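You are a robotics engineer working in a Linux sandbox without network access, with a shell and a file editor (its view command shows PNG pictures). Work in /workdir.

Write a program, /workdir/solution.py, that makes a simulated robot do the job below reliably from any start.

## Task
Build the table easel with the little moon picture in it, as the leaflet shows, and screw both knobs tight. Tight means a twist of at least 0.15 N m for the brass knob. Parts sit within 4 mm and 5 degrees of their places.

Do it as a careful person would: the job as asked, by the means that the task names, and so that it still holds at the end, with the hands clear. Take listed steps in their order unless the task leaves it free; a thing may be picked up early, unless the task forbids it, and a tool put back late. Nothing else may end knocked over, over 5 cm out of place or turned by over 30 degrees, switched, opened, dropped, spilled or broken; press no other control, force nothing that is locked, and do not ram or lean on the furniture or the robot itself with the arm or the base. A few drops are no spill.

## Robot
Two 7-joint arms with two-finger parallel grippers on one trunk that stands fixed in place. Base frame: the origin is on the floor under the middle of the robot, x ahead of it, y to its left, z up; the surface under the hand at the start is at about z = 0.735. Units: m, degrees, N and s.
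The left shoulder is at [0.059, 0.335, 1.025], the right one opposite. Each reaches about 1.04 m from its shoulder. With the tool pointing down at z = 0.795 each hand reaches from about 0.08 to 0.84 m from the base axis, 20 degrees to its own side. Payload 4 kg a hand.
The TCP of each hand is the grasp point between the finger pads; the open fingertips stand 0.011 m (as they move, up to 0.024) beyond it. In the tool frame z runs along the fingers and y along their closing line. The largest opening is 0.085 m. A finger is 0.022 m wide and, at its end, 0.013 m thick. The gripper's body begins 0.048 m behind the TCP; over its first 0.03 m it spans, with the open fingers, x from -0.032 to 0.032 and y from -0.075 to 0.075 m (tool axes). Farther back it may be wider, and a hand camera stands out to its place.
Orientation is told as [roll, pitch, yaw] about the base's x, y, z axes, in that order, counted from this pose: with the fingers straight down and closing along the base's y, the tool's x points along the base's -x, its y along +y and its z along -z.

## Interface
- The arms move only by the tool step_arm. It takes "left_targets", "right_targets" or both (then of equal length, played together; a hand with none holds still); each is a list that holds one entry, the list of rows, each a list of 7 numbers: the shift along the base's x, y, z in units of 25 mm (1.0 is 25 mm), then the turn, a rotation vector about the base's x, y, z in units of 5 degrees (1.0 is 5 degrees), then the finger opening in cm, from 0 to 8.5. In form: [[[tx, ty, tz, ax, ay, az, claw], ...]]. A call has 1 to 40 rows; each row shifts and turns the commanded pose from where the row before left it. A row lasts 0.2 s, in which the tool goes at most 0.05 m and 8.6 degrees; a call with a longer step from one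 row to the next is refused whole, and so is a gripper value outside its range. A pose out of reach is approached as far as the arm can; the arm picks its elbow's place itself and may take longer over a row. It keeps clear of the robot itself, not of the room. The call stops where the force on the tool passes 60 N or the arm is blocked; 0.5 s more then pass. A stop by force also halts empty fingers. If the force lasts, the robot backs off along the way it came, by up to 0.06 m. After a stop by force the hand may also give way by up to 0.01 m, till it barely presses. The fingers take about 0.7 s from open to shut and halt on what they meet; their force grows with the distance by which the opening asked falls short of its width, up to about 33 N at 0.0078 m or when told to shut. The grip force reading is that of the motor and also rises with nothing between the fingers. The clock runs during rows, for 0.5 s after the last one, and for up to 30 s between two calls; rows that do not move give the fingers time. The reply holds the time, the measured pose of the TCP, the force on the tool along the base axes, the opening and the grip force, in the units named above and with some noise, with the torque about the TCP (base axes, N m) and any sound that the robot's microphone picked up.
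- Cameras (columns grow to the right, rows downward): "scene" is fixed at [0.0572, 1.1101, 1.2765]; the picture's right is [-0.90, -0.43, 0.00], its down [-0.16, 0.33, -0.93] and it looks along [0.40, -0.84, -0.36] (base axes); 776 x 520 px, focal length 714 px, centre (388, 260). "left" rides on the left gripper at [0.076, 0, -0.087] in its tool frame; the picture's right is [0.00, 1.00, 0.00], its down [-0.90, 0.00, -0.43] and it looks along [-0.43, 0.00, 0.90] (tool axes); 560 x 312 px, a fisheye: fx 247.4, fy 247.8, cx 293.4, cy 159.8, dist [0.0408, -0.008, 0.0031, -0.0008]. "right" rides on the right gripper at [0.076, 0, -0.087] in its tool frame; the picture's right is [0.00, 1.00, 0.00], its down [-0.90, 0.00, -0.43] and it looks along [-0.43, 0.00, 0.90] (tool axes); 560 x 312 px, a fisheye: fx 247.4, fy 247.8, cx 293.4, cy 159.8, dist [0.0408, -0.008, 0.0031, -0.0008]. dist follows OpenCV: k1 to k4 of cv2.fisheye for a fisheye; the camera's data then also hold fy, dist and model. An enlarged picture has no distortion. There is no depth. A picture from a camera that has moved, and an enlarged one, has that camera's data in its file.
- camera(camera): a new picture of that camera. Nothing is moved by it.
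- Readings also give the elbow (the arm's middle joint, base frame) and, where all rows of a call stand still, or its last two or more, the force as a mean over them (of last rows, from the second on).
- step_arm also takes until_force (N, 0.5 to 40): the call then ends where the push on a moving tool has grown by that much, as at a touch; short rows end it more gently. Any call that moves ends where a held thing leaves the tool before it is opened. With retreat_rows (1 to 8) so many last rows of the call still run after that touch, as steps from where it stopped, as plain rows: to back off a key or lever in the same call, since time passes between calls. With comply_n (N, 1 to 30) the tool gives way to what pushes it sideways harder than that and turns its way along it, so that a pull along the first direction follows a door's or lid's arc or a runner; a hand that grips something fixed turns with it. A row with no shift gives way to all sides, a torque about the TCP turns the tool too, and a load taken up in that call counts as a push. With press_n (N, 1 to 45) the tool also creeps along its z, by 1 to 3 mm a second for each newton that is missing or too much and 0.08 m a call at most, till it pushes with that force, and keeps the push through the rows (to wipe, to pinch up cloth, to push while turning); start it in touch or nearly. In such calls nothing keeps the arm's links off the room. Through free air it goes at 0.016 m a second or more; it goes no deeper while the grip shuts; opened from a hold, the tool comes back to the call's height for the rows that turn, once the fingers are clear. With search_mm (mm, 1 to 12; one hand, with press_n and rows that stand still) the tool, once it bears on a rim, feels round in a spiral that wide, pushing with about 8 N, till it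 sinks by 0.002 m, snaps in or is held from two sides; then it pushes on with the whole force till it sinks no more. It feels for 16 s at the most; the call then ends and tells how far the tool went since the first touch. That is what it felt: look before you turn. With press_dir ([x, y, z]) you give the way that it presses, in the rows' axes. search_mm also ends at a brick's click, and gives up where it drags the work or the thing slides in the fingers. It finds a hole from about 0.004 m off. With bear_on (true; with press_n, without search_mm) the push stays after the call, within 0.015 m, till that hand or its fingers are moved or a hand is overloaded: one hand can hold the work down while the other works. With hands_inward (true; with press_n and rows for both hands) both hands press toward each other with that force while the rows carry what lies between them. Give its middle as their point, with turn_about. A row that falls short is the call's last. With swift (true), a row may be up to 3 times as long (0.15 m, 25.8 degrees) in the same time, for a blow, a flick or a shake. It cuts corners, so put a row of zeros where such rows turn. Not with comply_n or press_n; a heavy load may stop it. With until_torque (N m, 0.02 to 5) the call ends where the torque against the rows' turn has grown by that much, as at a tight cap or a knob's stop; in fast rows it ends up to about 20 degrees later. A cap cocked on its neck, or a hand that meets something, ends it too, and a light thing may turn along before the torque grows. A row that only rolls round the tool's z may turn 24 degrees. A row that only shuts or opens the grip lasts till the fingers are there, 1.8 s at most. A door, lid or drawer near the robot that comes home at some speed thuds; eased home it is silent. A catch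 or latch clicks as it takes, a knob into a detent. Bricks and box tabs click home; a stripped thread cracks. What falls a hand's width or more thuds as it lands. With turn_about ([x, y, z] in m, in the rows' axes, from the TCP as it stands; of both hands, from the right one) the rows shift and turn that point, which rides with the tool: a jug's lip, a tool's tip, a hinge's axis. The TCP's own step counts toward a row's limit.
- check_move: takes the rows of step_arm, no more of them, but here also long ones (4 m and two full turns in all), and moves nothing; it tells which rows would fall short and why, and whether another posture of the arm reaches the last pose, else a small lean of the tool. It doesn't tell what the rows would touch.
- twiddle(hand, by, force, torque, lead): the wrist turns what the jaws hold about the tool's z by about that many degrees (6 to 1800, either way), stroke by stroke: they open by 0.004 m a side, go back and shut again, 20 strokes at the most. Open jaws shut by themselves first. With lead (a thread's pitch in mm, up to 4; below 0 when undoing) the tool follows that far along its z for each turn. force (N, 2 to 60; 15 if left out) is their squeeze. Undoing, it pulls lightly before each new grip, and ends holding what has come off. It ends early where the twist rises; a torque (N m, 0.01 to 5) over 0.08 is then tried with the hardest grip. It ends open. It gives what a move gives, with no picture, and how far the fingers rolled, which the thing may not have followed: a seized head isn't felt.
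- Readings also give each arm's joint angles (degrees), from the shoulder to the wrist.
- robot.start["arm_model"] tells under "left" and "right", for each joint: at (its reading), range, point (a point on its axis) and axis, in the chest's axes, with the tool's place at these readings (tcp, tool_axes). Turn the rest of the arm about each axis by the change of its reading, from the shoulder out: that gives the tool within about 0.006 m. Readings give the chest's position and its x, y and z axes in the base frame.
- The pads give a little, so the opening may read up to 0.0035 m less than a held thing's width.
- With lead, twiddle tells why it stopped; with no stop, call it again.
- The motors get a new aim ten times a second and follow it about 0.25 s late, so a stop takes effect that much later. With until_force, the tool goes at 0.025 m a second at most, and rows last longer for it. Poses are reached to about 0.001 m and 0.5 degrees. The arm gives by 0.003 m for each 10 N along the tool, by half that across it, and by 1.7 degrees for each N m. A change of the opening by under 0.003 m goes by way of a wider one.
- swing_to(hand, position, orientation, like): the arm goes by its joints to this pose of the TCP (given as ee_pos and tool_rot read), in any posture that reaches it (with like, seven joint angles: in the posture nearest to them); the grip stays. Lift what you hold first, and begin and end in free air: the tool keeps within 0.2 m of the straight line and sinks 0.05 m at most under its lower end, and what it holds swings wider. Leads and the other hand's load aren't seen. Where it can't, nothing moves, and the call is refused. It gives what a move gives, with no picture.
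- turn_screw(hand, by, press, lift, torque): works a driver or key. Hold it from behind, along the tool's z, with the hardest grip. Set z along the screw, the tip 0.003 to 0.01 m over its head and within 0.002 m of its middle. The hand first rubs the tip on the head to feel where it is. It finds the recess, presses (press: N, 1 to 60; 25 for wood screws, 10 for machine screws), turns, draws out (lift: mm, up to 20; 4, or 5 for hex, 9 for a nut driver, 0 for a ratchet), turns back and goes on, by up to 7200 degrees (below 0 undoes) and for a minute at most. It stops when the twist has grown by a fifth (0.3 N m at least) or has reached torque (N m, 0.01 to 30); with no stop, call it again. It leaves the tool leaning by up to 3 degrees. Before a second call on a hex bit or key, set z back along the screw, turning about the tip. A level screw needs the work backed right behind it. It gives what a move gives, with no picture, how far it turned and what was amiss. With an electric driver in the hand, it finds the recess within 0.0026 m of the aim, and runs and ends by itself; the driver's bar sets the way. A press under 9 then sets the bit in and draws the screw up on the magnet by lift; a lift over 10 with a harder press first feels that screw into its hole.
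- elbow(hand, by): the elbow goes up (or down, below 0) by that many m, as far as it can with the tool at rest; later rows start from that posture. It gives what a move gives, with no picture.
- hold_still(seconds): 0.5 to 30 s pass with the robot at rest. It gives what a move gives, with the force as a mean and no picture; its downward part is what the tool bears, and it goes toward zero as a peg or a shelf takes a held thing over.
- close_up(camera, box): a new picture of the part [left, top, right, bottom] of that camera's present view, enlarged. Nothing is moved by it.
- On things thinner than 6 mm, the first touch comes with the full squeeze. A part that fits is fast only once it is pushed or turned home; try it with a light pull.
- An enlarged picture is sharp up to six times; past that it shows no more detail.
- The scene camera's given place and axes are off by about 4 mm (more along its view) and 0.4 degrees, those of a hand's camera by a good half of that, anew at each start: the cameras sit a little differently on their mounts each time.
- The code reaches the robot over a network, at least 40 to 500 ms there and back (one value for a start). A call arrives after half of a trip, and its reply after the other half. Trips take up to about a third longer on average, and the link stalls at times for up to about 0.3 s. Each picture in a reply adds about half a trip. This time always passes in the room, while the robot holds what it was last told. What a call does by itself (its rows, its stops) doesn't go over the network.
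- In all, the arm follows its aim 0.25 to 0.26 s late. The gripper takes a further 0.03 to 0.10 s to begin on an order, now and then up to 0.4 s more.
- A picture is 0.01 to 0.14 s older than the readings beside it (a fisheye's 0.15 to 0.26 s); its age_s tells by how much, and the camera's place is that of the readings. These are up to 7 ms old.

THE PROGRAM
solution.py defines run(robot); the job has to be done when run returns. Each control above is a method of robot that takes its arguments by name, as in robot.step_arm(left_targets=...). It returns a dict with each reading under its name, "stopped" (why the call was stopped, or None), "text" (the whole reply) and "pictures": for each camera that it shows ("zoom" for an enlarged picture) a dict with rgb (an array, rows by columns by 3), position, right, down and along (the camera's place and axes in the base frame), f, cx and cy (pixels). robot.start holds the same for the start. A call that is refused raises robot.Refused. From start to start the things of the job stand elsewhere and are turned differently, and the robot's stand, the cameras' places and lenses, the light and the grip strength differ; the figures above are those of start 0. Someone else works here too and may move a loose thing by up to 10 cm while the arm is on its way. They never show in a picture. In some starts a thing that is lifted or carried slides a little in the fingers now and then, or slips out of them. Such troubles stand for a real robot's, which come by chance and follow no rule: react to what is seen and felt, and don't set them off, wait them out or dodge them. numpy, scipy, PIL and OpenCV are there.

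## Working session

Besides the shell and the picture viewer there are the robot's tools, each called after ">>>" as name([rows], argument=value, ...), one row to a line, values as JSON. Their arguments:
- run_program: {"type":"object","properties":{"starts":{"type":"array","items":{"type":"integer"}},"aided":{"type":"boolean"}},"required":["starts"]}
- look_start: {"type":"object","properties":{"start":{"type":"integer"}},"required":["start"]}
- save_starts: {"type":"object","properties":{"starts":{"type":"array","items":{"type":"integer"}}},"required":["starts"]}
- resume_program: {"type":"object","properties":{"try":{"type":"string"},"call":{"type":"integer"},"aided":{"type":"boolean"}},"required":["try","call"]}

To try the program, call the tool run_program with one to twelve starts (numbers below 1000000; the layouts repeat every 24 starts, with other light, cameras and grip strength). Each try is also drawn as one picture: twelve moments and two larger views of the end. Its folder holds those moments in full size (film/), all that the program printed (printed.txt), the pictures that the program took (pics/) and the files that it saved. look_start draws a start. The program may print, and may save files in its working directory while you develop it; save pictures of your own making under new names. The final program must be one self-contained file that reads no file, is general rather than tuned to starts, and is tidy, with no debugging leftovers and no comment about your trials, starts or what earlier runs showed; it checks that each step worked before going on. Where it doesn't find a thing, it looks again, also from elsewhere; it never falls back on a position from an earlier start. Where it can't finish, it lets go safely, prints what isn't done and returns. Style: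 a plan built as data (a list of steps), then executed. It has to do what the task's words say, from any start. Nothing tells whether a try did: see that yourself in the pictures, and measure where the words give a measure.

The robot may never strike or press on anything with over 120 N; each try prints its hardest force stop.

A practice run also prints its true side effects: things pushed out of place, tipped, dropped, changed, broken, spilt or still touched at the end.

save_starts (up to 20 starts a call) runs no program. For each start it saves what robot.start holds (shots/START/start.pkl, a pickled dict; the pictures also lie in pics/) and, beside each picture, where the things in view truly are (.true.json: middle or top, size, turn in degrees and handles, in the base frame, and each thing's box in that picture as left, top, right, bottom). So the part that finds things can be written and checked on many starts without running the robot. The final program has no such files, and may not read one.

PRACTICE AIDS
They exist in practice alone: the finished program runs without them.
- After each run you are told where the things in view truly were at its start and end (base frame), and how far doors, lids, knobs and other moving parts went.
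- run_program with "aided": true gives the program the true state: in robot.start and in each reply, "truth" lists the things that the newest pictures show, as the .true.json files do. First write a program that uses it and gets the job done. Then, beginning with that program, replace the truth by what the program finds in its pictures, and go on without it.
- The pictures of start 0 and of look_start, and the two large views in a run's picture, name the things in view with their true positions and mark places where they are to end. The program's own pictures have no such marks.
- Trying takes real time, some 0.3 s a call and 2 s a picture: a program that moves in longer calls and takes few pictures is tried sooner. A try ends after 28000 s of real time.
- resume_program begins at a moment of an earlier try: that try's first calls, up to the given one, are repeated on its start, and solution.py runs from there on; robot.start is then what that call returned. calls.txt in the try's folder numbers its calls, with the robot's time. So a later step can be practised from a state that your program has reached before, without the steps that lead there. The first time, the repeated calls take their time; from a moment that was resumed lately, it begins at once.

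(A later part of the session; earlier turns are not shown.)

```bash
cd /workdir; sed -n '285,333p' runs/043_start21/calls.txt | tr '\n' ';'; echo; ls runs/043_start21/pics | grep png | sort -n | awk -F_ '$1>=300 && $1<=365' | tr '\n' ' '; cat runs/043_start21/pics/318_zoom.json; cat > dev/tile.py <<'E'
import sys,cv2,numpy as np
r=sys.argv[1]; ims=[]
for n in sys.argv[2:]:
    im=cv2.imread(f'/workdir/runs/{r}/pics/{int(n):03d}_zoom.png'); im=cv2.resize(im,(400,400)); cv2.putText(im,n,(5,22),0,.8,(0,0,255),2); ims.append(im)
while len(ims)%4: ims.append(np.zeros_like(ims[0]))
cv2.imwrite('/tmp/a.png',np.vstack([np.hstack(ims[k:k+4]) for k in range(0,len(ims),4)]))
E
python3 dev/tile.py 043_start21 $(ls runs/043_start21/pics | grep png | sort -n | awk -F_ '$1>=318 && $1<=372{print $1}' | head -16)
```

```text
285 511.4 s step_arm;286 512.9 s step_arm;287 513.1 s close_up;288 513.5 s close_up;289 520.9 s step_arm;290 521.1 s close_up;291 522.5 s step_arm;292 523.5 s step_arm;293 524.7 s step_arm;294 525.9 s step_arm;295 529.0 s step_arm;296 531.4 s step_arm;297 532.3 s step_arm;298 533.8 s step_arm;299 535.8 s step_arm;300 536.0 s close_up;301 536.3 s close_up;302 539.9 s step_arm;303 541.3 s step_arm;304 546.9 s step_arm;305 547.1 s close_up;306 547.4 s close_up;307 550.1 s step_arm;308 550.3 s close_up;309 552.1 s step_arm;310 552.2 s close_up;311 553.8 s step_arm;312 555.0 s step_arm;313 557.1 s step_arm;314 559.0 s step_arm;315 559.2 s close_up;316 561.4 s step_arm;317 562.7 s step_arm;318 565.4 s step_arm;319 566.7 s step_arm;320 566.9 s close_up;321 567.2 s close_up;322 579.6 s step_arm;323 579.7 s close_up;324 582.4 s step_arm;325 582.6 s close_up;326 591.4 s step_arm;327 591.5 s close_up;328 606.3 s step_arm;329 606.5 s close_up;330 618.1 s step_arm;331 618.3 s close_up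;332 621.2 s step_arm;333 621.4 s close_up;
302_zoom.png 303_zoom.png 308_zoom.png 309_zoom.png 311_zoom.png 313_zoom.png 318_zoom.png 325_zoom.png 326_zoom.png 329_zoom.png 330_zoom.png 332_zoom.png 343_zoom.png 344_zoom.png 348_zoom.png 349_zoom.png 351_zoom.png 353_zoom.png 358_zoom.png 364_zoom.png 365_zoom.png {"position": [0.7387, 0.2878, 0.9434], "right": [-0.9326, -0.3607, 0.0181], "down": [-0.3188, 0.8457, 0.4279], "along": [-0.1697, 0.3932, -0.9037], "f": 424.0, "cx": 281.7, "cy": 260.2, "age_s": 0.162}
```

View /tmp/a.png

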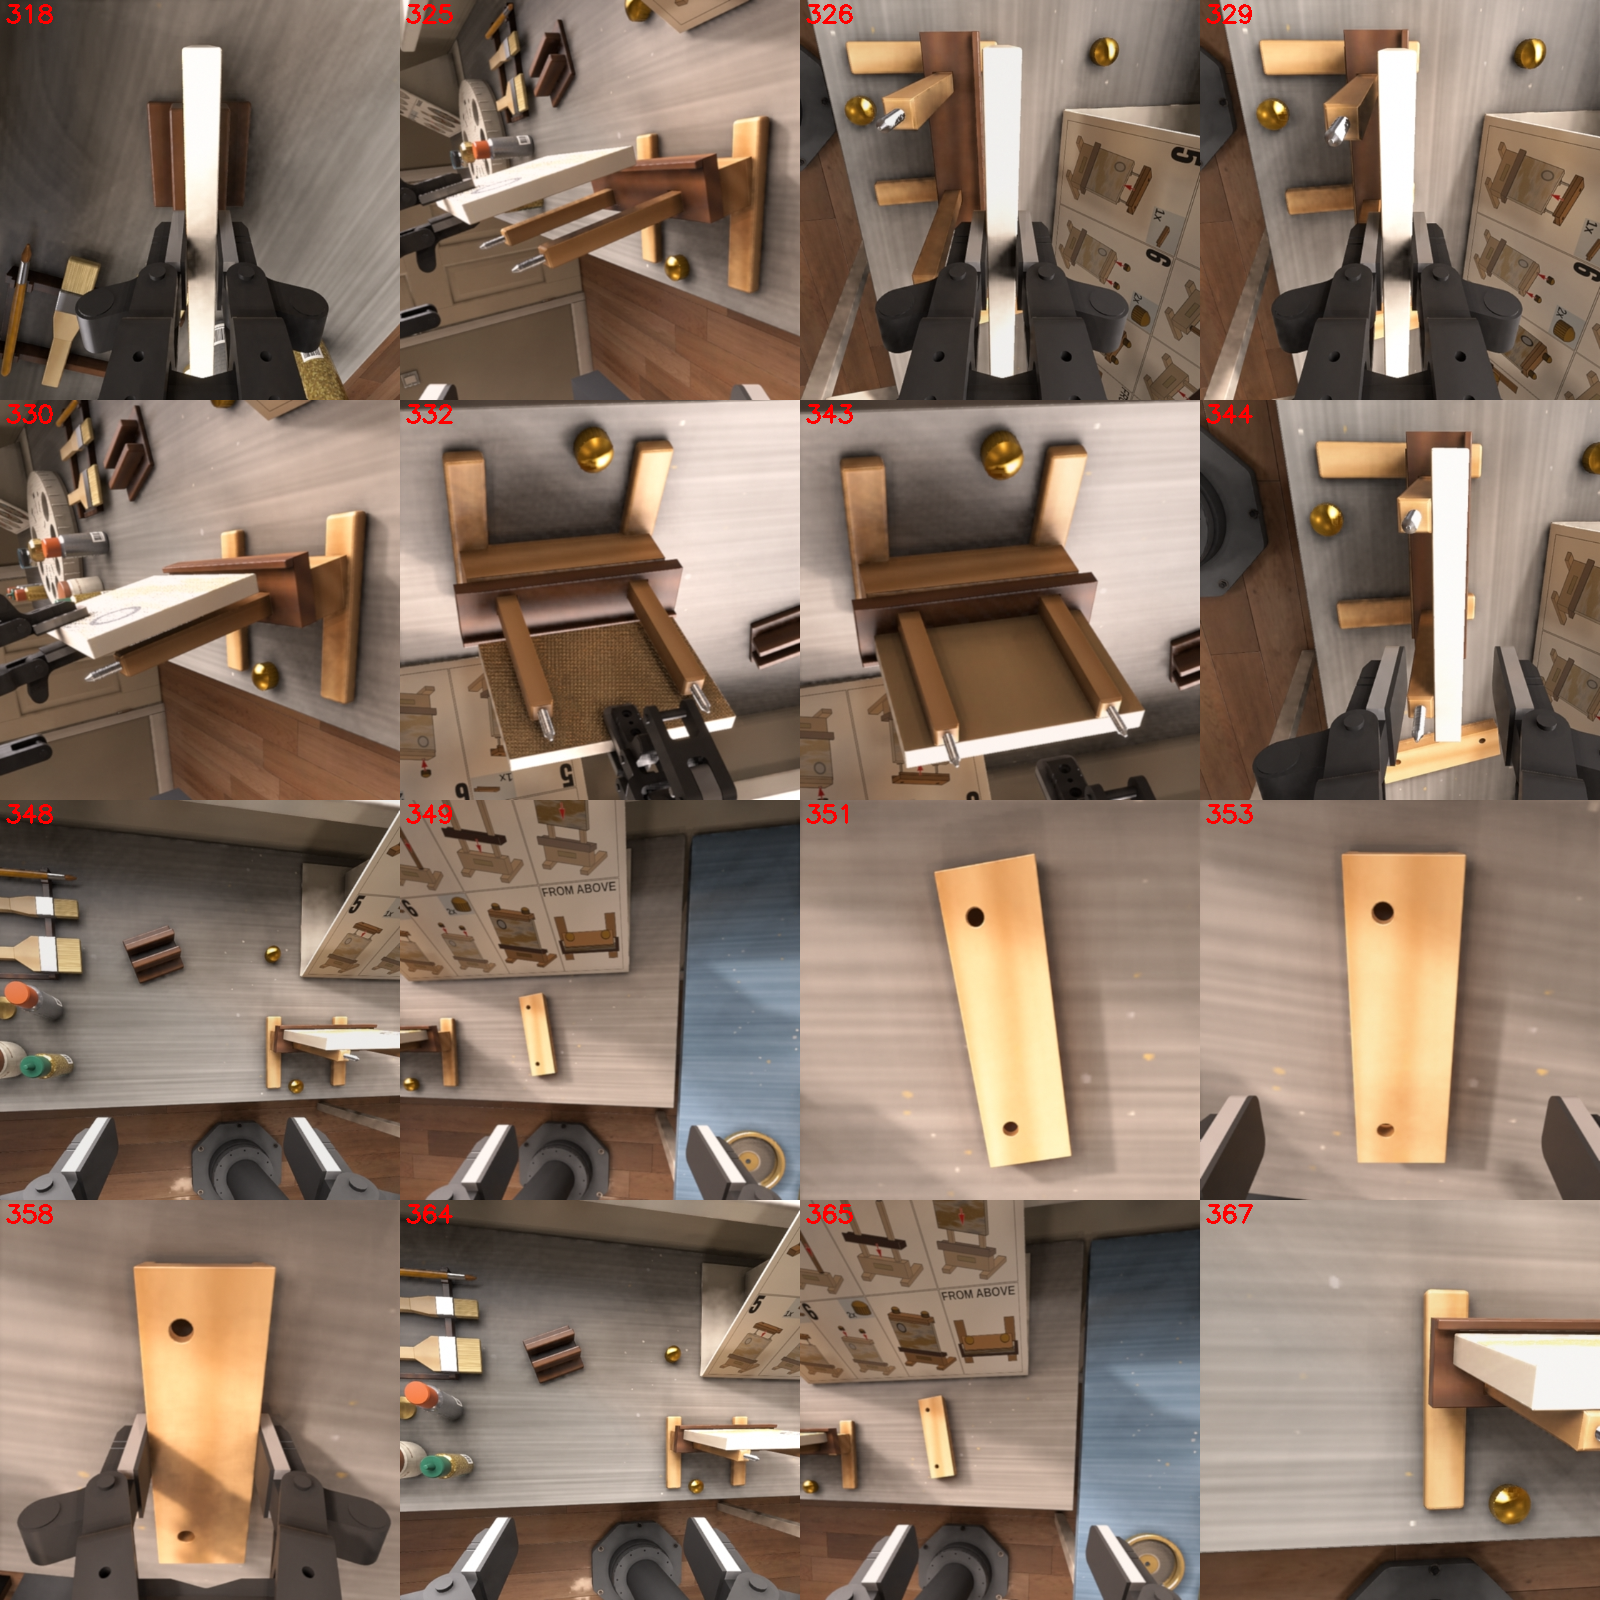

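```bash
cd /workdir; ./build.sh dev "MOST_TRIES=4"; python3 dev/tile.py 043_start21 $(ls runs/043_start21/pics | grep png | sort -n | awk -F_ '$1>=367 && $1<=420{print $1}' | head -16); cat dev/lib.py
```

```text
import glob,sys,time,pickle
sys.path.insert(0,'/workdir/dev')
exec(compile(''.join(open(f).read() for f in sorted(glob.glob('/workdir/src/*.py'))),'/tmp/all.py','exec'))
open('/tmp/all.py','w').write(''.join(open(f).read() for f in sorted(glob.glob('/workdir/src/*.py'))))
np.set_printoptions(suppress=True,linewidth=200,precision=3)
def overlay(view,items,sc=1.0,blockers=Boxes()):
    im=np.ascontiguousarray((255*(view.image/255.)**.75).astype(np.uint8)[...,::-1]); im=cv2.resize(im,None,fx=sc,fy=sc)
    for shape,pose in items:
        if pose is None: continue
        p,al,m,w=match(shape,pose,view,blockers,2.4)
        for u,mm,ww in zip((view.project(p)+.5)*sc-.5,m,w):
            cv2.circle(im,(int(u[0]*16),int(u[1]*16)),18,(255,0,0) if ww>.5 and abs(mm)<1.2 else (0,0,255),-1,cv2.LINE_AA,4)
    return im
def sheet(ims,cols,out='/tmp/m.png'):
    ims=list(ims)
    while len(ims)%cols: ims.append(ims[0]*0)
    cv2.imwrite(out,np.vstack([np.hstack(ims[i:i+cols]) for i in range(0,len(ims),cols)]))
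```

View /tmp/a.png

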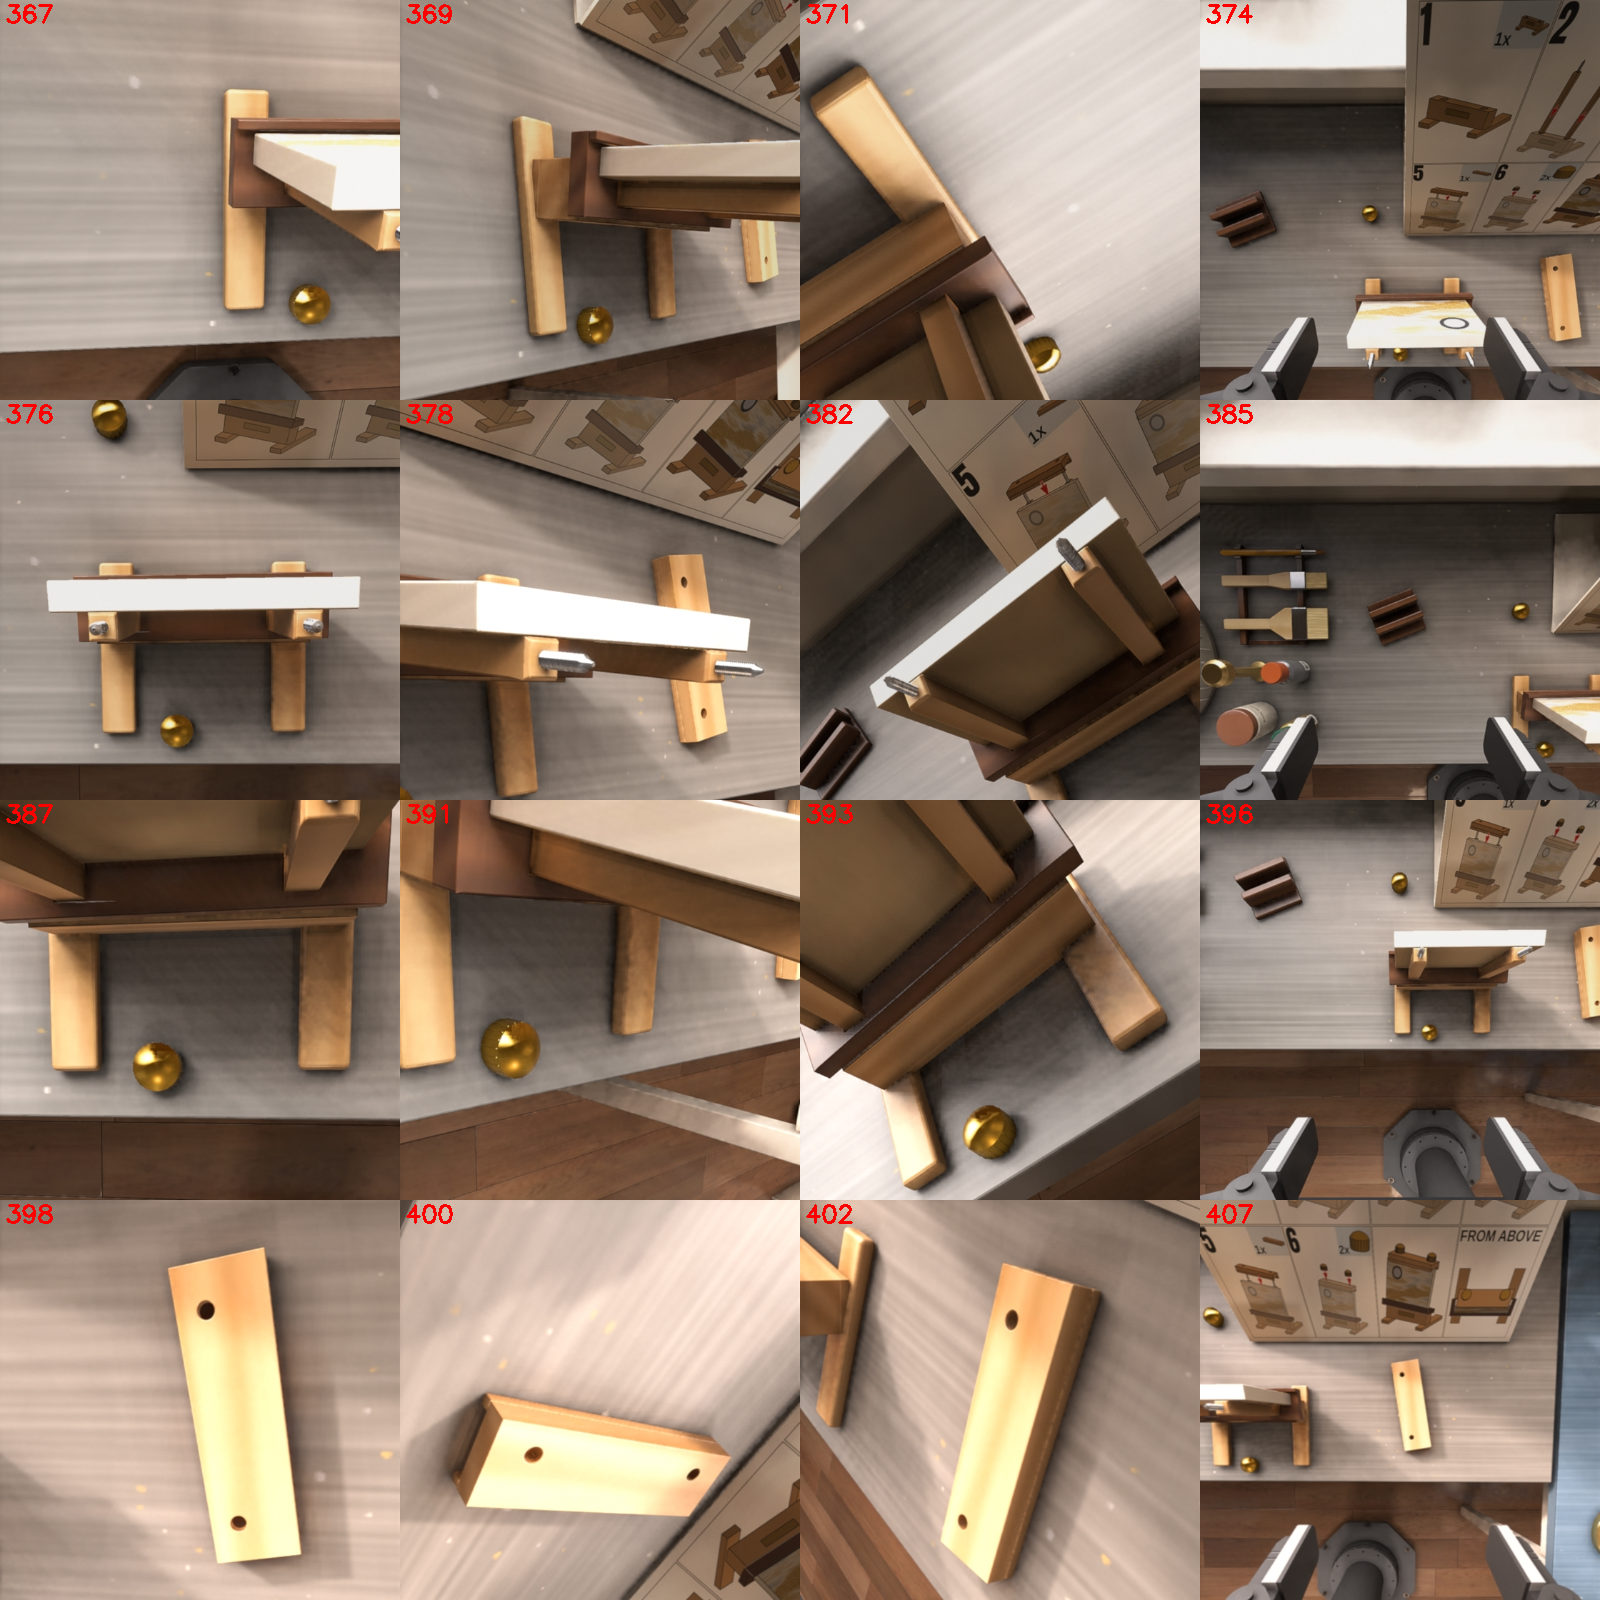

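```bash
cd /workdir; ls; ls dev | head -100; cat src/60_finding.py
```

```text
__pycache__
build.sh
dev
pics
runs
shots
solution.py
src
start0
c1.py
c2.py
c3.py
c4.py
catch.py
clu.py
clu2.py
ds.py
e1.py
e2.py
e3.py
e4.py
e5.py
ev.sh
exp_c.txt
exp_d.txt
exp_drop.txt
falls.pkl
fin.py
final_v9.py
g1.py
g2.py
iktest.py
k1.py
k2.py
k3.py
kall.sh
kclu.py
kcp.py
kf.py
kfgen.py
kin.py
kst.py
lay.py
lib.py
meas.py
meas2.py
meas3.py
mont.py
p1.pkl
p2.py
p3.py
p4.py
p5.py
p6.py
ph.py
plan_view.py
prof.py
rl.py
s101.py
s97.py
show.py
slides.py
slips.py
src_v3
src_v4a
src_v4b
src_v5
src_v6
src_v7
src_v8
src_v9
sub.py
t1.py
t2.py
t3.py
t4.py
t5.py
t6.py
t7.py
t8.py
t9.py
tail.py
tile.py
top.sh
tr.sh
tru.py
tw.py
u1.py
u2.py
u3.py
u4.py
u5.py
u6.py
u7.py
u8.py
u9.py
v1.py
v1b.py
v2.py
v3.py
v4.py
vw.py
w6.py
why.py
why2.py
whyh.py
x1.py
xlib.py
y1.py
# ---------------------------------------------------------------- finding the parts

KIT = (BASE, PICTURE, LEDGE, BAR, MAST, MAST, KNOB, KNOB)
MORE_SPOTS = ((0.25, 0.1), (0.25, 0.35), (0.05, 0.15), (0.1, -0.15), (0.1, -0.42), (0.3, 0.22), (0.12, 0.5))


def look_down(work, x, y, lean=0):
    """A wide picture of the table around a point, which is given from the table's front edge."""
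    arm = work.arm_at(y)
    work.go(arm, arm.within_reach(viewpoint(np.array([work.edge + x, y, TABLE_Z]), 0.43, 0, lean, 180)))
    return work.picture(arm)


def find_table(work):
    """Find the table's front edge and the leaflet that stands on it."""
    views = []
    for x, y, yaw in ((0.55, 0.22, 90), (0.5, 0.25, 180)):
        for arm in work.arms:
            work.go(arm, viewpoint(np.array([x, y * arm.side, TABLE_Z]), 0.45, 0, 0, yaw * arm.side))
        views += [work.picture(arm) for arm in work.arms]
    table = best_fit(TABLE, [on_table(x, 0, 0) for x in np.arange(0.2, 0.7, 0.015)], views, Boxes(), 3.5,
                     spread=(20, 0.01, 0.01, 0.01, 0.01, 0.3))
    if table is None:
        raise Trouble('the edge of the table is not in sight')
    work.edge = table[0, 3]
    for arm in work.arms:
        arm.park = viewpoint(np.array([work.edge + 0.15, 0.28 * arm.side, TABLE_Z]), 0.45, -45 * arm.side, 12, 180)
        work.park(arm)
    work.views = views + [work.picture(arm) for arm in work.arms]
    guesses = [on_table(work.edge + x, y, -90) for x in (0.21, 0.235) for y in np.arange(-0.45, 0.15, 0.02)]
    leaflet = best_fit(LEAFLET, guesses, work.views, Boxes(), 3.5, spread=(20, 20, 0.05, 0.02, 0.02, 3))
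    if leaflet is None:
        raise Trouble('the leaflet is not in sight')
    work.leaflet = LEAFLET.boxes.at(leaflet)
    work.room = TABLE.boxes.at(on_table(work.edge, 0, 0)) + work.leaflet.grown(0.004)


def more_and_more(work, views):
    """The views as they are, and then again and again with one more, from another place."""
    yield views
    for spot in MORE_SPOTS:
        views.append(look_down(work, *spot, lean=10))
        yield views


def search_table(work, shape, views, part=None, tolerance=0.6):
    """Find a thing that rests on the table in its usual way."""
    for views in more_and_more(work, views):
        pose = search(shape, views, work.screens(part), work.area, tolerance)
        if pose is not None:
            return pose
    raise Trouble(f'the {shape.name} is not in sight')


def calibrate(work, base, views):
    """Find how each camera sits on its hand, from near views of the base."""
    for arm in work.arms:
        for yaw, lean, azimuth in ((180, 15, 0), (90, 25, -90), (250, 10, -45)):
            work.go(arm, arm.within_reach(viewpoint(base.middle, 0.24, azimuth * arm.side, lean, yaw * arm.side)))
            views = views + [work.picture(arm, [base])]
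        work.park(arm)
    base.pose = fit(BASE, base.pose, views, work.leaflet, windows=(8, 6, 4, 3, 2, 1, 1), calibrate=True)
    if min(support(BASE, base.pose, [view], work.leaflet, 1.5)[1] for view in views[-6:]) < ENOUGH_EDGES:
        raise Trouble('the base did not stay in its place')


def find_holder(work, views):
    """Fit the holder that the picture stands in; where it does not show well, it is taken to be right under it."""
    picture = work.one(PICTURE)
    standing = picture.pose
    if not work.all(HOLDER):
        work.parts.append(Part(HOLDER, standing))
    holder = work.one(HOLDER)
    holder.pose, holder.lost = HOLDER.laid(standing)[1], False
    picture.put(standing, None)
    work.refit(holder, views, (3, 3, 0.05, 0.02, 0.02, 1), holder.pose,
               [shift(x * MM) for x in (0, 6, -6, 12, -12, 18, -18)], FINE)
    picture.put(standing, holder)


def find_parts(work):
    """Find every part of the kit, and note where other things stand."""
    views, work.views, work.parts = work.views, [], []
    for x, ys in ((0.16, (0.62, 0.42, 0.08)), (0.12, (-0.08, -0.42))):
        views += [look_down(work, x, y) for y in ys]
        work.park(work.arm_at(ys[0]))
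    for shape in KIT:
        work.parts.append(Part(shape, search_table(work, shape, views, tolerance=3.5 if shape is BASE else 0.6)))
        if shape is BASE:
            calibrate(work, work.one(BASE), views)
        if shape is PICTURE:
            find_holder(work, views)
    work.room += clutter(views, work.solids() + work.leaflet, ((work.edge + 0.005, work.edge + 0.435), (-0.8, 0.9)))


# ---------------------------------------------------------------- finding a part again

# The slopes (degrees) and heights (mm) at which a part may come to lie: anywhere, and on the easel.
KNOB_PERCHES = ([(0, 0), (0, 12), (0, 30)], [(0, 50), (0, 62), (0, 170), (0, 182)])
SLAT_PERCHES = ([(0, 0), (0, 14), (6, 0), (13, 0), (22, 0)],
                [(0, 50), (0, 62), (0, 180), (10, 35), (10, 48), (10, 165),
                 (20, 11), (20, 28), (31, 0), (42, 0), (56, 0)])


def square_around(point):
    return [(at - 0.13, at + 0.13) for at in point[:2]]


def free_places(work, shape):
    taken = [part.place for part in work.all(shape)]
    return [place for place in FITTINGS[shape].places if not any(place is other for other in taken)]


def heights_in(shape):
    """From where to where over its place a part may be while it is on its way in."""
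    return min(0.0, FITTINGS[shape].settling[2, 3]), FITTINGS[shape].entry


def caught_at(work, shape, pose):
    """The free place on the easel that a thing at this pose is part of the way into, or None."""
    for place in free_places(work, shape) if shape in FITTINGS else ():
        local = inverse(work.one(BASE).pose @ SEAT @ place) @ pose
        x, y, height = apply(local, shape.middle) - shape.middle
        low, high = heights_in(shape)
        if np.hypot(x, y) < 0.015 and low - 0.005 < height < high + 0.03 and local[2, 2] > 0.9:
            return place
    return None


def search_anyhow(work, part, views, area, ruled_out, roughly):
    """The pose of a part that may lie any way up, on other things or on its way into the easel; or None."""
    shape, screens, seat = part.shape, work.screens(part), work.one(BASE).pose @ SEAT
    taken = work.room.at(shift(z=-0.005)) + ruled_out
    enough, lowest = (0.4, TABLE_Z - 0.012) if roughly else (0.6, TABLE_Z - 0.003)

    def allowed(pose):
        gap = shape.boxes.at(pose).gap(screens)
        rests = gap > -6 * MM and (gap < 8 * MM or shape.near(pose, shape.laid(pose)[1], 8 * MM, 12))
        return (apply(pose, shape.edges[:, 0])[:, 2].min() > lowest and has_room(shape, pose, taken)
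                and (rests or caught_at(work, shape, pose) is not None))

    def likeliest(ways, where):
        stances = [(rest, slope, height * MM) for _, rest in shape.rests for slope, height in ways
                   if shape.boxes.at(rest).corners()[..., 2].max() < 0.05 or not (slope or height)]
        return list(itertools.islice(filter(allowed, guess(shape, stances, views, screens, where)), 100))

    low, high = KNOB_PERCHES if shape is KNOB else SLAT_PERCHES
    guesses = likeliest(low, area) + likeliest(high, square_around(seat[:3, 3]))
    guesses += [seat @ place @ shift(z=height) @ about(shape.middle, tilt) for place in free_places(work, shape)
                for height in np.arange(*np.add(heights_in(shape), (0, 0.012)), 0.011)
                for tilt in (np.eye(4), spin(Y, 6), spin(Y, -6), spin(X, 12))]
    return best_fit(shape, guesses, views, screens, 0.8, allowed, enough, spread=ANYHOW,
                    windows=MEDIUM if shape is KNOB else COARSE)


def look_around(work, part):
    """Near pictures of a part, from three sides."""
    idle = [arm for arm in work.arms if not work.held(arm)]
    arm, views = max(idle, key=lambda arm: arm.slack(frame(part.middle) @ DOWN)), []
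    for leans in ((10, 25), (35, 50), (35, 50)):
        work.aim(arm, [part], 0.27, leans, lambda sight: -sum(sight @ view.pose[:3, 2] for view in views))
        views.append(work.picture(arm, [part]))
    return views


def note_how_it_lies(work, part, views):
    """A part that was found may lie flat on the table, stand in its holder, or have dropped into its place."""
    flat, place = part.shape.laid(part.pose)[1], caught_at(work, part.shape, part.pose)
    if place is not None:
        in_base = SEAT @ FITTINGS[part.shape].settling @ place
        if sits(work, part, in_base, views):
            part.carrier, part.local, part.place = work.one(BASE), in_base, place
    elif part.shape.near(part.pose, flat, 2.5 * MM, 10):
        part.pose = flat
        work.refit(part, views, NUDGED, windows=FINE)
        if part.shape is PICTURE and abs(flat[2, 3] - TABLE_Z - PICTURE.rest[2, 3]) < 0.1 * MM:
            find_holder(work, views)


def find_fallen(work, part, views):
    """Find a part however it lies: roughly from above, and then from near by."""
    ruled_out = Boxes()
    for views in more_and_more(work, views):
        pose = search_anyhow(work, part, views, work.area, ruled_out, roughly=True)
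        for _ in range(3 if pose is not None else 0):
            part.put(pose, None)
            near = look_around(work, part)
            pose = search_anyhow(work, part, near, square_around(part.middle), Boxes(), roughly=False)
            if pose is None:
                ruled_out += part.boxes()
                break
            if np.linalg.norm(apply(pose, part.shape.middle) - part.middle) < 0.05:
                part.pose = pose
                return note_how_it_lies(work, part, near)
    raise Trouble(f'the {part.shape.name} is not in sight')


def has_moved(work, part, views):
    """Whether the views show the place of a loose part, but not the part."""
    screens, core = work.screens(part), apply(part.pose, part.shape.core)
    in_sight = max(view.shows(core, screens).mean() for view in views) > 0.7
    return in_sight and support(work.whole(part), part.pose, views, screens, 2.0)[1] < 0.4


def review(work):
    """Get ready for a move: find the parts that are not where they were, and park the hands, empty."""
    idle = [arm for arm in work.arms if not work.held(arm)]
    for arm in idle:
        work.park(arm)
    views = [work.picture(arm) for arm in idle]
    for part in work.parts:
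        if part.place is None and part.shape is not HOLDER and not any(map(part.rides, work.arms)):
            part.lost = part.lost or has_moved(work, part, views)
    picture, holder = work.one(PICTURE), work.one(HOLDER)
    if picture.carrier is holder:
        picture.lost = holder.lost = picture.lost or holder.lost
    if any(part.lost for part in work.parts) and work.one(BASE).carrier is None:
        work.refit(work.one(BASE), views)
    for part in work.parts:
        if part.lost and not any(map(part.rides, work.arms)):
            if part.shape in FITTINGS:
                find_fallen(work, part, views)
            else:
                part.pose = search_table(work, work.whole(part), views, part, 1.5)
            part.lost = False
    for arm in work.arms:
        if work.held(arm):
            put_back(work, arm)
        work.park(arm)
    if len(idle) < len(work.arms):
        review(work)
```

```bash
cd /workdir; cat build.sh; cat dev/z2.py; cat dev/tail.py; ls runs | tail -15; tail -30 runs/043_start21/printed.txt
```

```text
#!/bin/bash
# build.sh [dev] [extra python lines]
cd /workdir; cat src/*.py > solution.py
if [ "$1" = dev ]; then cat dev/tail.py >> solution.py; shift; for l in "$@"; do echo "$l" >> solution.py; done; fi
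python3 -m py_compile solution.py
# z2.py RUN CP VIEWS... : search for the lost part
from rl import *
r,n=sys.argv[1],int(sys.argv[2]); w=checkpoint(r,n); V=views(r); vs=[mkview(V[int(k)]) for k in sys.argv[3:]]
p=next(p for p in w.parts if p.lost); t0=time.time()
pose=search_anyhow(w,p,vs,w.area,Boxes(),True)
print(p.shape.name,pose is not None and (fmt(pose),apply(pose,p.shape.middle),[support(p.shape,pose,[v],w.screens(p),0.8) for v in vs]),time.time()-t0)


# ================= development wrapper =================
import pickle, sys, time, traceback, io, glob, os, warnings
warnings.filterwarnings('ignore', message='Gimbal')
_RESUME = None  # (run folder, checkpoint name)
_run = run
class _P(pickle.Pickler):
    def persistent_id(s, o):
        if isinstance(o, Shape): return ('shape', o.name)
        if isinstance(o, _Log): return ('robot',)
        if isinstance(o, np.ndarray) and o.shape == (4, 4):
            for i, f in enumerate(FITTINGS.values()):
                for j, p in enumerate(f.places):
                    if p is o: return ('place', i, j)
        if isinstance(o, (Part, Arm, Workplace, Boxes, View)): return None
    def reducer_override(s, o):
        return NotImplemented
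class _U(pickle.Unpickler):
    def find_class(s, m, n):
        return globals()[n] if n in ('Part', 'Arm', 'Workplace', 'Boxes', 'View', 'Grip', 'Move') else super().find_class(m, n)
    def persistent_load(s, p):
        if p[0] == 'shape': return next(v for v in globals().values() if isinstance(v, Shape) and v.name == p[1])
        if p[0] == 'robot': return _state['robot']
        return list(FITTINGS.values())[p[1]].places[p[2]]
_state = {}
def _note(*a):
    with open('trace.txt', 'a') as f: print(*a, file=f)
def _fmt(pose):
    return '(%.1f %.1f %.1f | %.1f %.1f %.1f)' % (*(pose[:3, 3] * 1e3), *Rotation.from_matrix(pose[:3, :3]).as_euler('xyz', degrees=True))
class _Log:
    def __init__(s, robot, start=None, n=0):
        s.r, s.start, s.Refused, s.n, s.clock, s.truth = robot, start or robot.start, robot.Refused, n, 0, None
    def __getattr__(s, name):
        def call(**k):
            s.n += 1
            who = '/'.join(f.name for f in traceback.extract_stack()[-7:-1] if f.name not in ('order', 'call', '<lambda>', 'run', '_run', 'wrapped'))
            try: r = getattr(s.r, name)(**k)
            except s.Refused as e:
                _note(s.n, name, 'REFUSED', e, who); raise
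            s.clock = r.get('clock', s.clock)
            opts = {a: (np.round(v, 3).tolist() if not isinstance(v, str) else v) for a, v in k.items() if 'targets' not in a}
            line = ''
            for h in ('left', 'right'):
                if (h + '_targets' in k or k.get('hand') == h) and h + '_ee_pos' in r:
                    line += ' %s n%d p%s r%s F%s T%s w%.1f' % (h[0].upper(), len(k.get(h + '_targets', [[]])[0]), np.round(np.array(r[h + '_ee_pos']) * 1e3, 1).tolist(), r[h + '_tool_rot'], r[h + '_ft_force'], r[h + '_wrist_torque'], r[h + '_gripper_width'] * 1e3)
            extra = [l for l in r['text'].split('\n') if not l.startswith(("left_", "right_", "clock", "chest", "truth", "stopped")) and 'joints allow' not in l and 'as far as the arm can: row 1' not in l and l.strip()] if name not in ('close_up', 'camera') else ''
            _note(s.n, 't%.1f' % s.clock, name, opts or '', line, 'STOP[%s]' % r['stopped'].replace('the force on the tool changed by as much as was asked', 'touch').replace('; the commanded pose now lies on the row\'s line, as far along as the tool got', '').replace('stopped in ', '').replace('; the commanded pose is now the measured one', '') if r.get('stopped') else '', str(extra)[:400] if extra else '', '<%s>' % who)
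            if name in ('close_up', 'camera') and r.get('truth'):
                s.truth = r['truth']
                with open('truth.pkl', 'ab') as f: pickle.dump((s.n, r['truth']), f)
            return r
        return call
_refit = Workplace.refit
def wrapped(self, part, views, *a, **k):
    before = part.pose
    ok = _refit(self, part, views, *a, **k)
    sh = [round(float(support(self.whole(part), part.pose, [v], self.screens(part))[1]), 2) for v in views[-4:]]
    _note('   refit', part.shape.name, round(float(ok), 2) or False, _fmt(part.pose), 'moved', _fmt(inverse(before) @ part.pose), sh)
    with open('fits.pkl', 'ab') as f:
        pickle.dump(dict(n=self.robot.n, name=part.shape.name, ok=ok, before=before, pose=part.pose, views=[(v.n, v.mount.copy(), v.blockers.poses, v.blockers.halves) for v in views],
                         parts=[(p.shape.name, p.pose) for p in self.parts], k=self.parts.index(part) if part in self.parts else -1), f)
    return ok
Workplace.refit = wrapped
_picture = Workplace.picture
def _pic(self, arm, *a, **k):
    v = _picture(self, arm, *a, **k); v.n = self.robot.n
    with open('view%d.pkl' % v.n, 'wb') as f:
        pickle.dump(dict(n=v.n, arm=arm.name, given=v.given, focal=v.focal, centre=v.centre, jpg=cv2.imencode('.jpg', _state['rgb'], [cv2.IMWRITE_JPEG_QUALITY, 97, cv2.IMWRITE_JPEG_SAMPLING_FACTOR, cv2.IMWRITE_JPEG_SAMPLING_FACTOR_444])[1], blockers=(v.blockers.poses, v.blockers.halves), mount=arm.mount.copy(),
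                         parts=[(p.shape.name, p.pose) for p in self.parts]), f)
    return v
Workplace.picture = _pic
_vinit = View.__init__
def _vi(self, picture, *a):
    _state['rgb'] = picture['rgb']; _vinit(self, picture, *a)
View.__init__ = _vi
_sits = sits
def sits(work, part, in_base, views):
    ok = _sits(work, part, in_base, views)
    target, tilt = work.one(BASE).pose @ in_base, 0.02 if part.shape is KNOB else 2
    pose = fit(part.shape, target, views, work.screens(part), spread=(2, 2, 3, tilt, tilt, tilt), pivot=target @ frame(part.shape.middle), windows=MEDIUM)
    _note('   sits', part.shape.name, ok, _fmt(inverse(target @ frame(part.shape.middle)) @ pose @ frame(part.shape.middle)), [round(float(support(part.shape, pose, [v], work.screens(part), 1.0)[1]), 2) for v in views])
    return ok
_search_anyhow = search_anyhow
def search_anyhow(work, part, views, *a, **k):
    t0 = time.process_time(); pose = _search_anyhow(work, part, views, *a, **k)
    _note('   anyhow', part.shape.name, [v.n for v in views], pose is not None and (_fmt(pose), part.shape.laid(pose)[0], part.shape.lies_flat(pose), [round(float(support(part.shape, pose, [v], work.screens(part), 0.8)[1]), 2) for v in views]), 'cpu%.0f' % (time.process_time() - t0))
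    return pose
_pick_up = pick_up
def pick_up(work, move):
    _note('   MOVE', move.part.shape.name, move.arm.name, 'grip', _fmt(move.grip.pose), 'from', _fmt(move.part.pose), 'to', _fmt(move.target), 'mount' if move.place is not None else 'SHIFT')
    return _pick_up(work, move)
def _checkpointed(k, step):
    def action(work, *a):
        _note('==', k, step.words, 'call', work.robot.n, 'cpu%.0f' % time.process_time())
        try:
            state = dict(work.__dict__); state.pop('views', None)
            sys.modules.setdefault(Part.__module__, type(sys)('m')).__dict__.update({c.__name__: c for c in (Part, Arm, Workplace, Boxes, View, Grip, Move)})
            with open('cp%d.pkl' % work.robot.n, 'wb') as f: _P(f).dump((k, state, work.robot.start))
        except Exception as e: _note('no checkpoint', repr(e))
        try: return step.action(work, *a)
        except Exception as e:
            _note('!! TROUBLE' if isinstance(e, Trouble) else '!! TROUBLE CRASH ' + traceback.format_exc(), e, '/'.join(f.name for f in traceback.extract_tb(e.__traceback__)[1:])); raise
        finally:
            for p in work.parts: _note('     ', p.shape.name, _fmt(p.pose), 'placed' if p.place is not None else '', 'lost' if p.lost else '')
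    return step._replace(action=action)
def run(robot):
    global PLAN, Workplace
    np.set_printoptions(suppress=True, linewidth=200, precision=3)
    steps = [_checkpointed(k, s) for k, s in enumerate(PLAN)]
    log = _state['robot'] = _Log(robot)
    if _RESUME:
        with open('%s/cp%d.pkl' % _RESUME, 'rb') as f: _, state, log.start = _U(f).load()
        log.n = _RESUME[1]
        def init(self, robot): self.__dict__.update(state); self.views = []; _FIX(self)
        Workplace.__init__ = init
    PLAN[:] = steps[:_LAST]
    if _EXP:
        def exp(work):
            r = work.robot.hold_still(seconds=0.5)
            for a in work.arms: a.read(r); a.aim = a.pose; a.claw = min(OPEN, a.width)
            _state['done'] = True; _EXP(work)
        PLAN[:] = [Step('experiment', exp, (), lambda w: 'done' in _state)]
    try: _run(log)
    except Exception:
        print(sys.exc_info()[1], '/'.join('%s:%d' % (f.name, f.lineno) for f in traceback.extract_tb(sys.exc_info()[2])[3:]))
    _note('END t', log.clock, 'calls', log.n, 'cpu', time.process_time())
_LAST = None
_FIX = lambda work: None
_EXP = None
042_start131
042_start132
042_start133
043_start10
043_start135
043_start137
043_start139
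043_start14
043_start16
043_start18
043_start20
043_start21
043_start22
043_start23
043_start9
put in the second mast
put in the second mast
slide the ledge down the masts
slide the ledge down the masts
stand the picture on the ledge
put the top bar on the studs
  the top bar slipped out of the fingers
put the top bar on the studs
  the top bar is not in sight
put the top bar on the studs
  the top bar is not in sight
put the top bar on the studs
  the top bar is not in sight
put the top bar on the studs
  the top bar is not in sight
put the top bar on the studs
  the top bar is not in sight
put the top bar on the studs
  the top bar is not in sight
put the top bar on the studs
  the top bar is not in sight
put the top bar on the studs
  the top bar is not in sight
put the top bar on the studs
  the top bar is not in sight
put the top bar on the studs
  the top bar is not in sight
put the top bar on the studs
  the top bar is not in sight
not done: put the top bar on the studs; put the first knob on its stud; screw the first knob tight; put the second knob on its stud; screw the second knob tight; see that the picture stands in the middle
```

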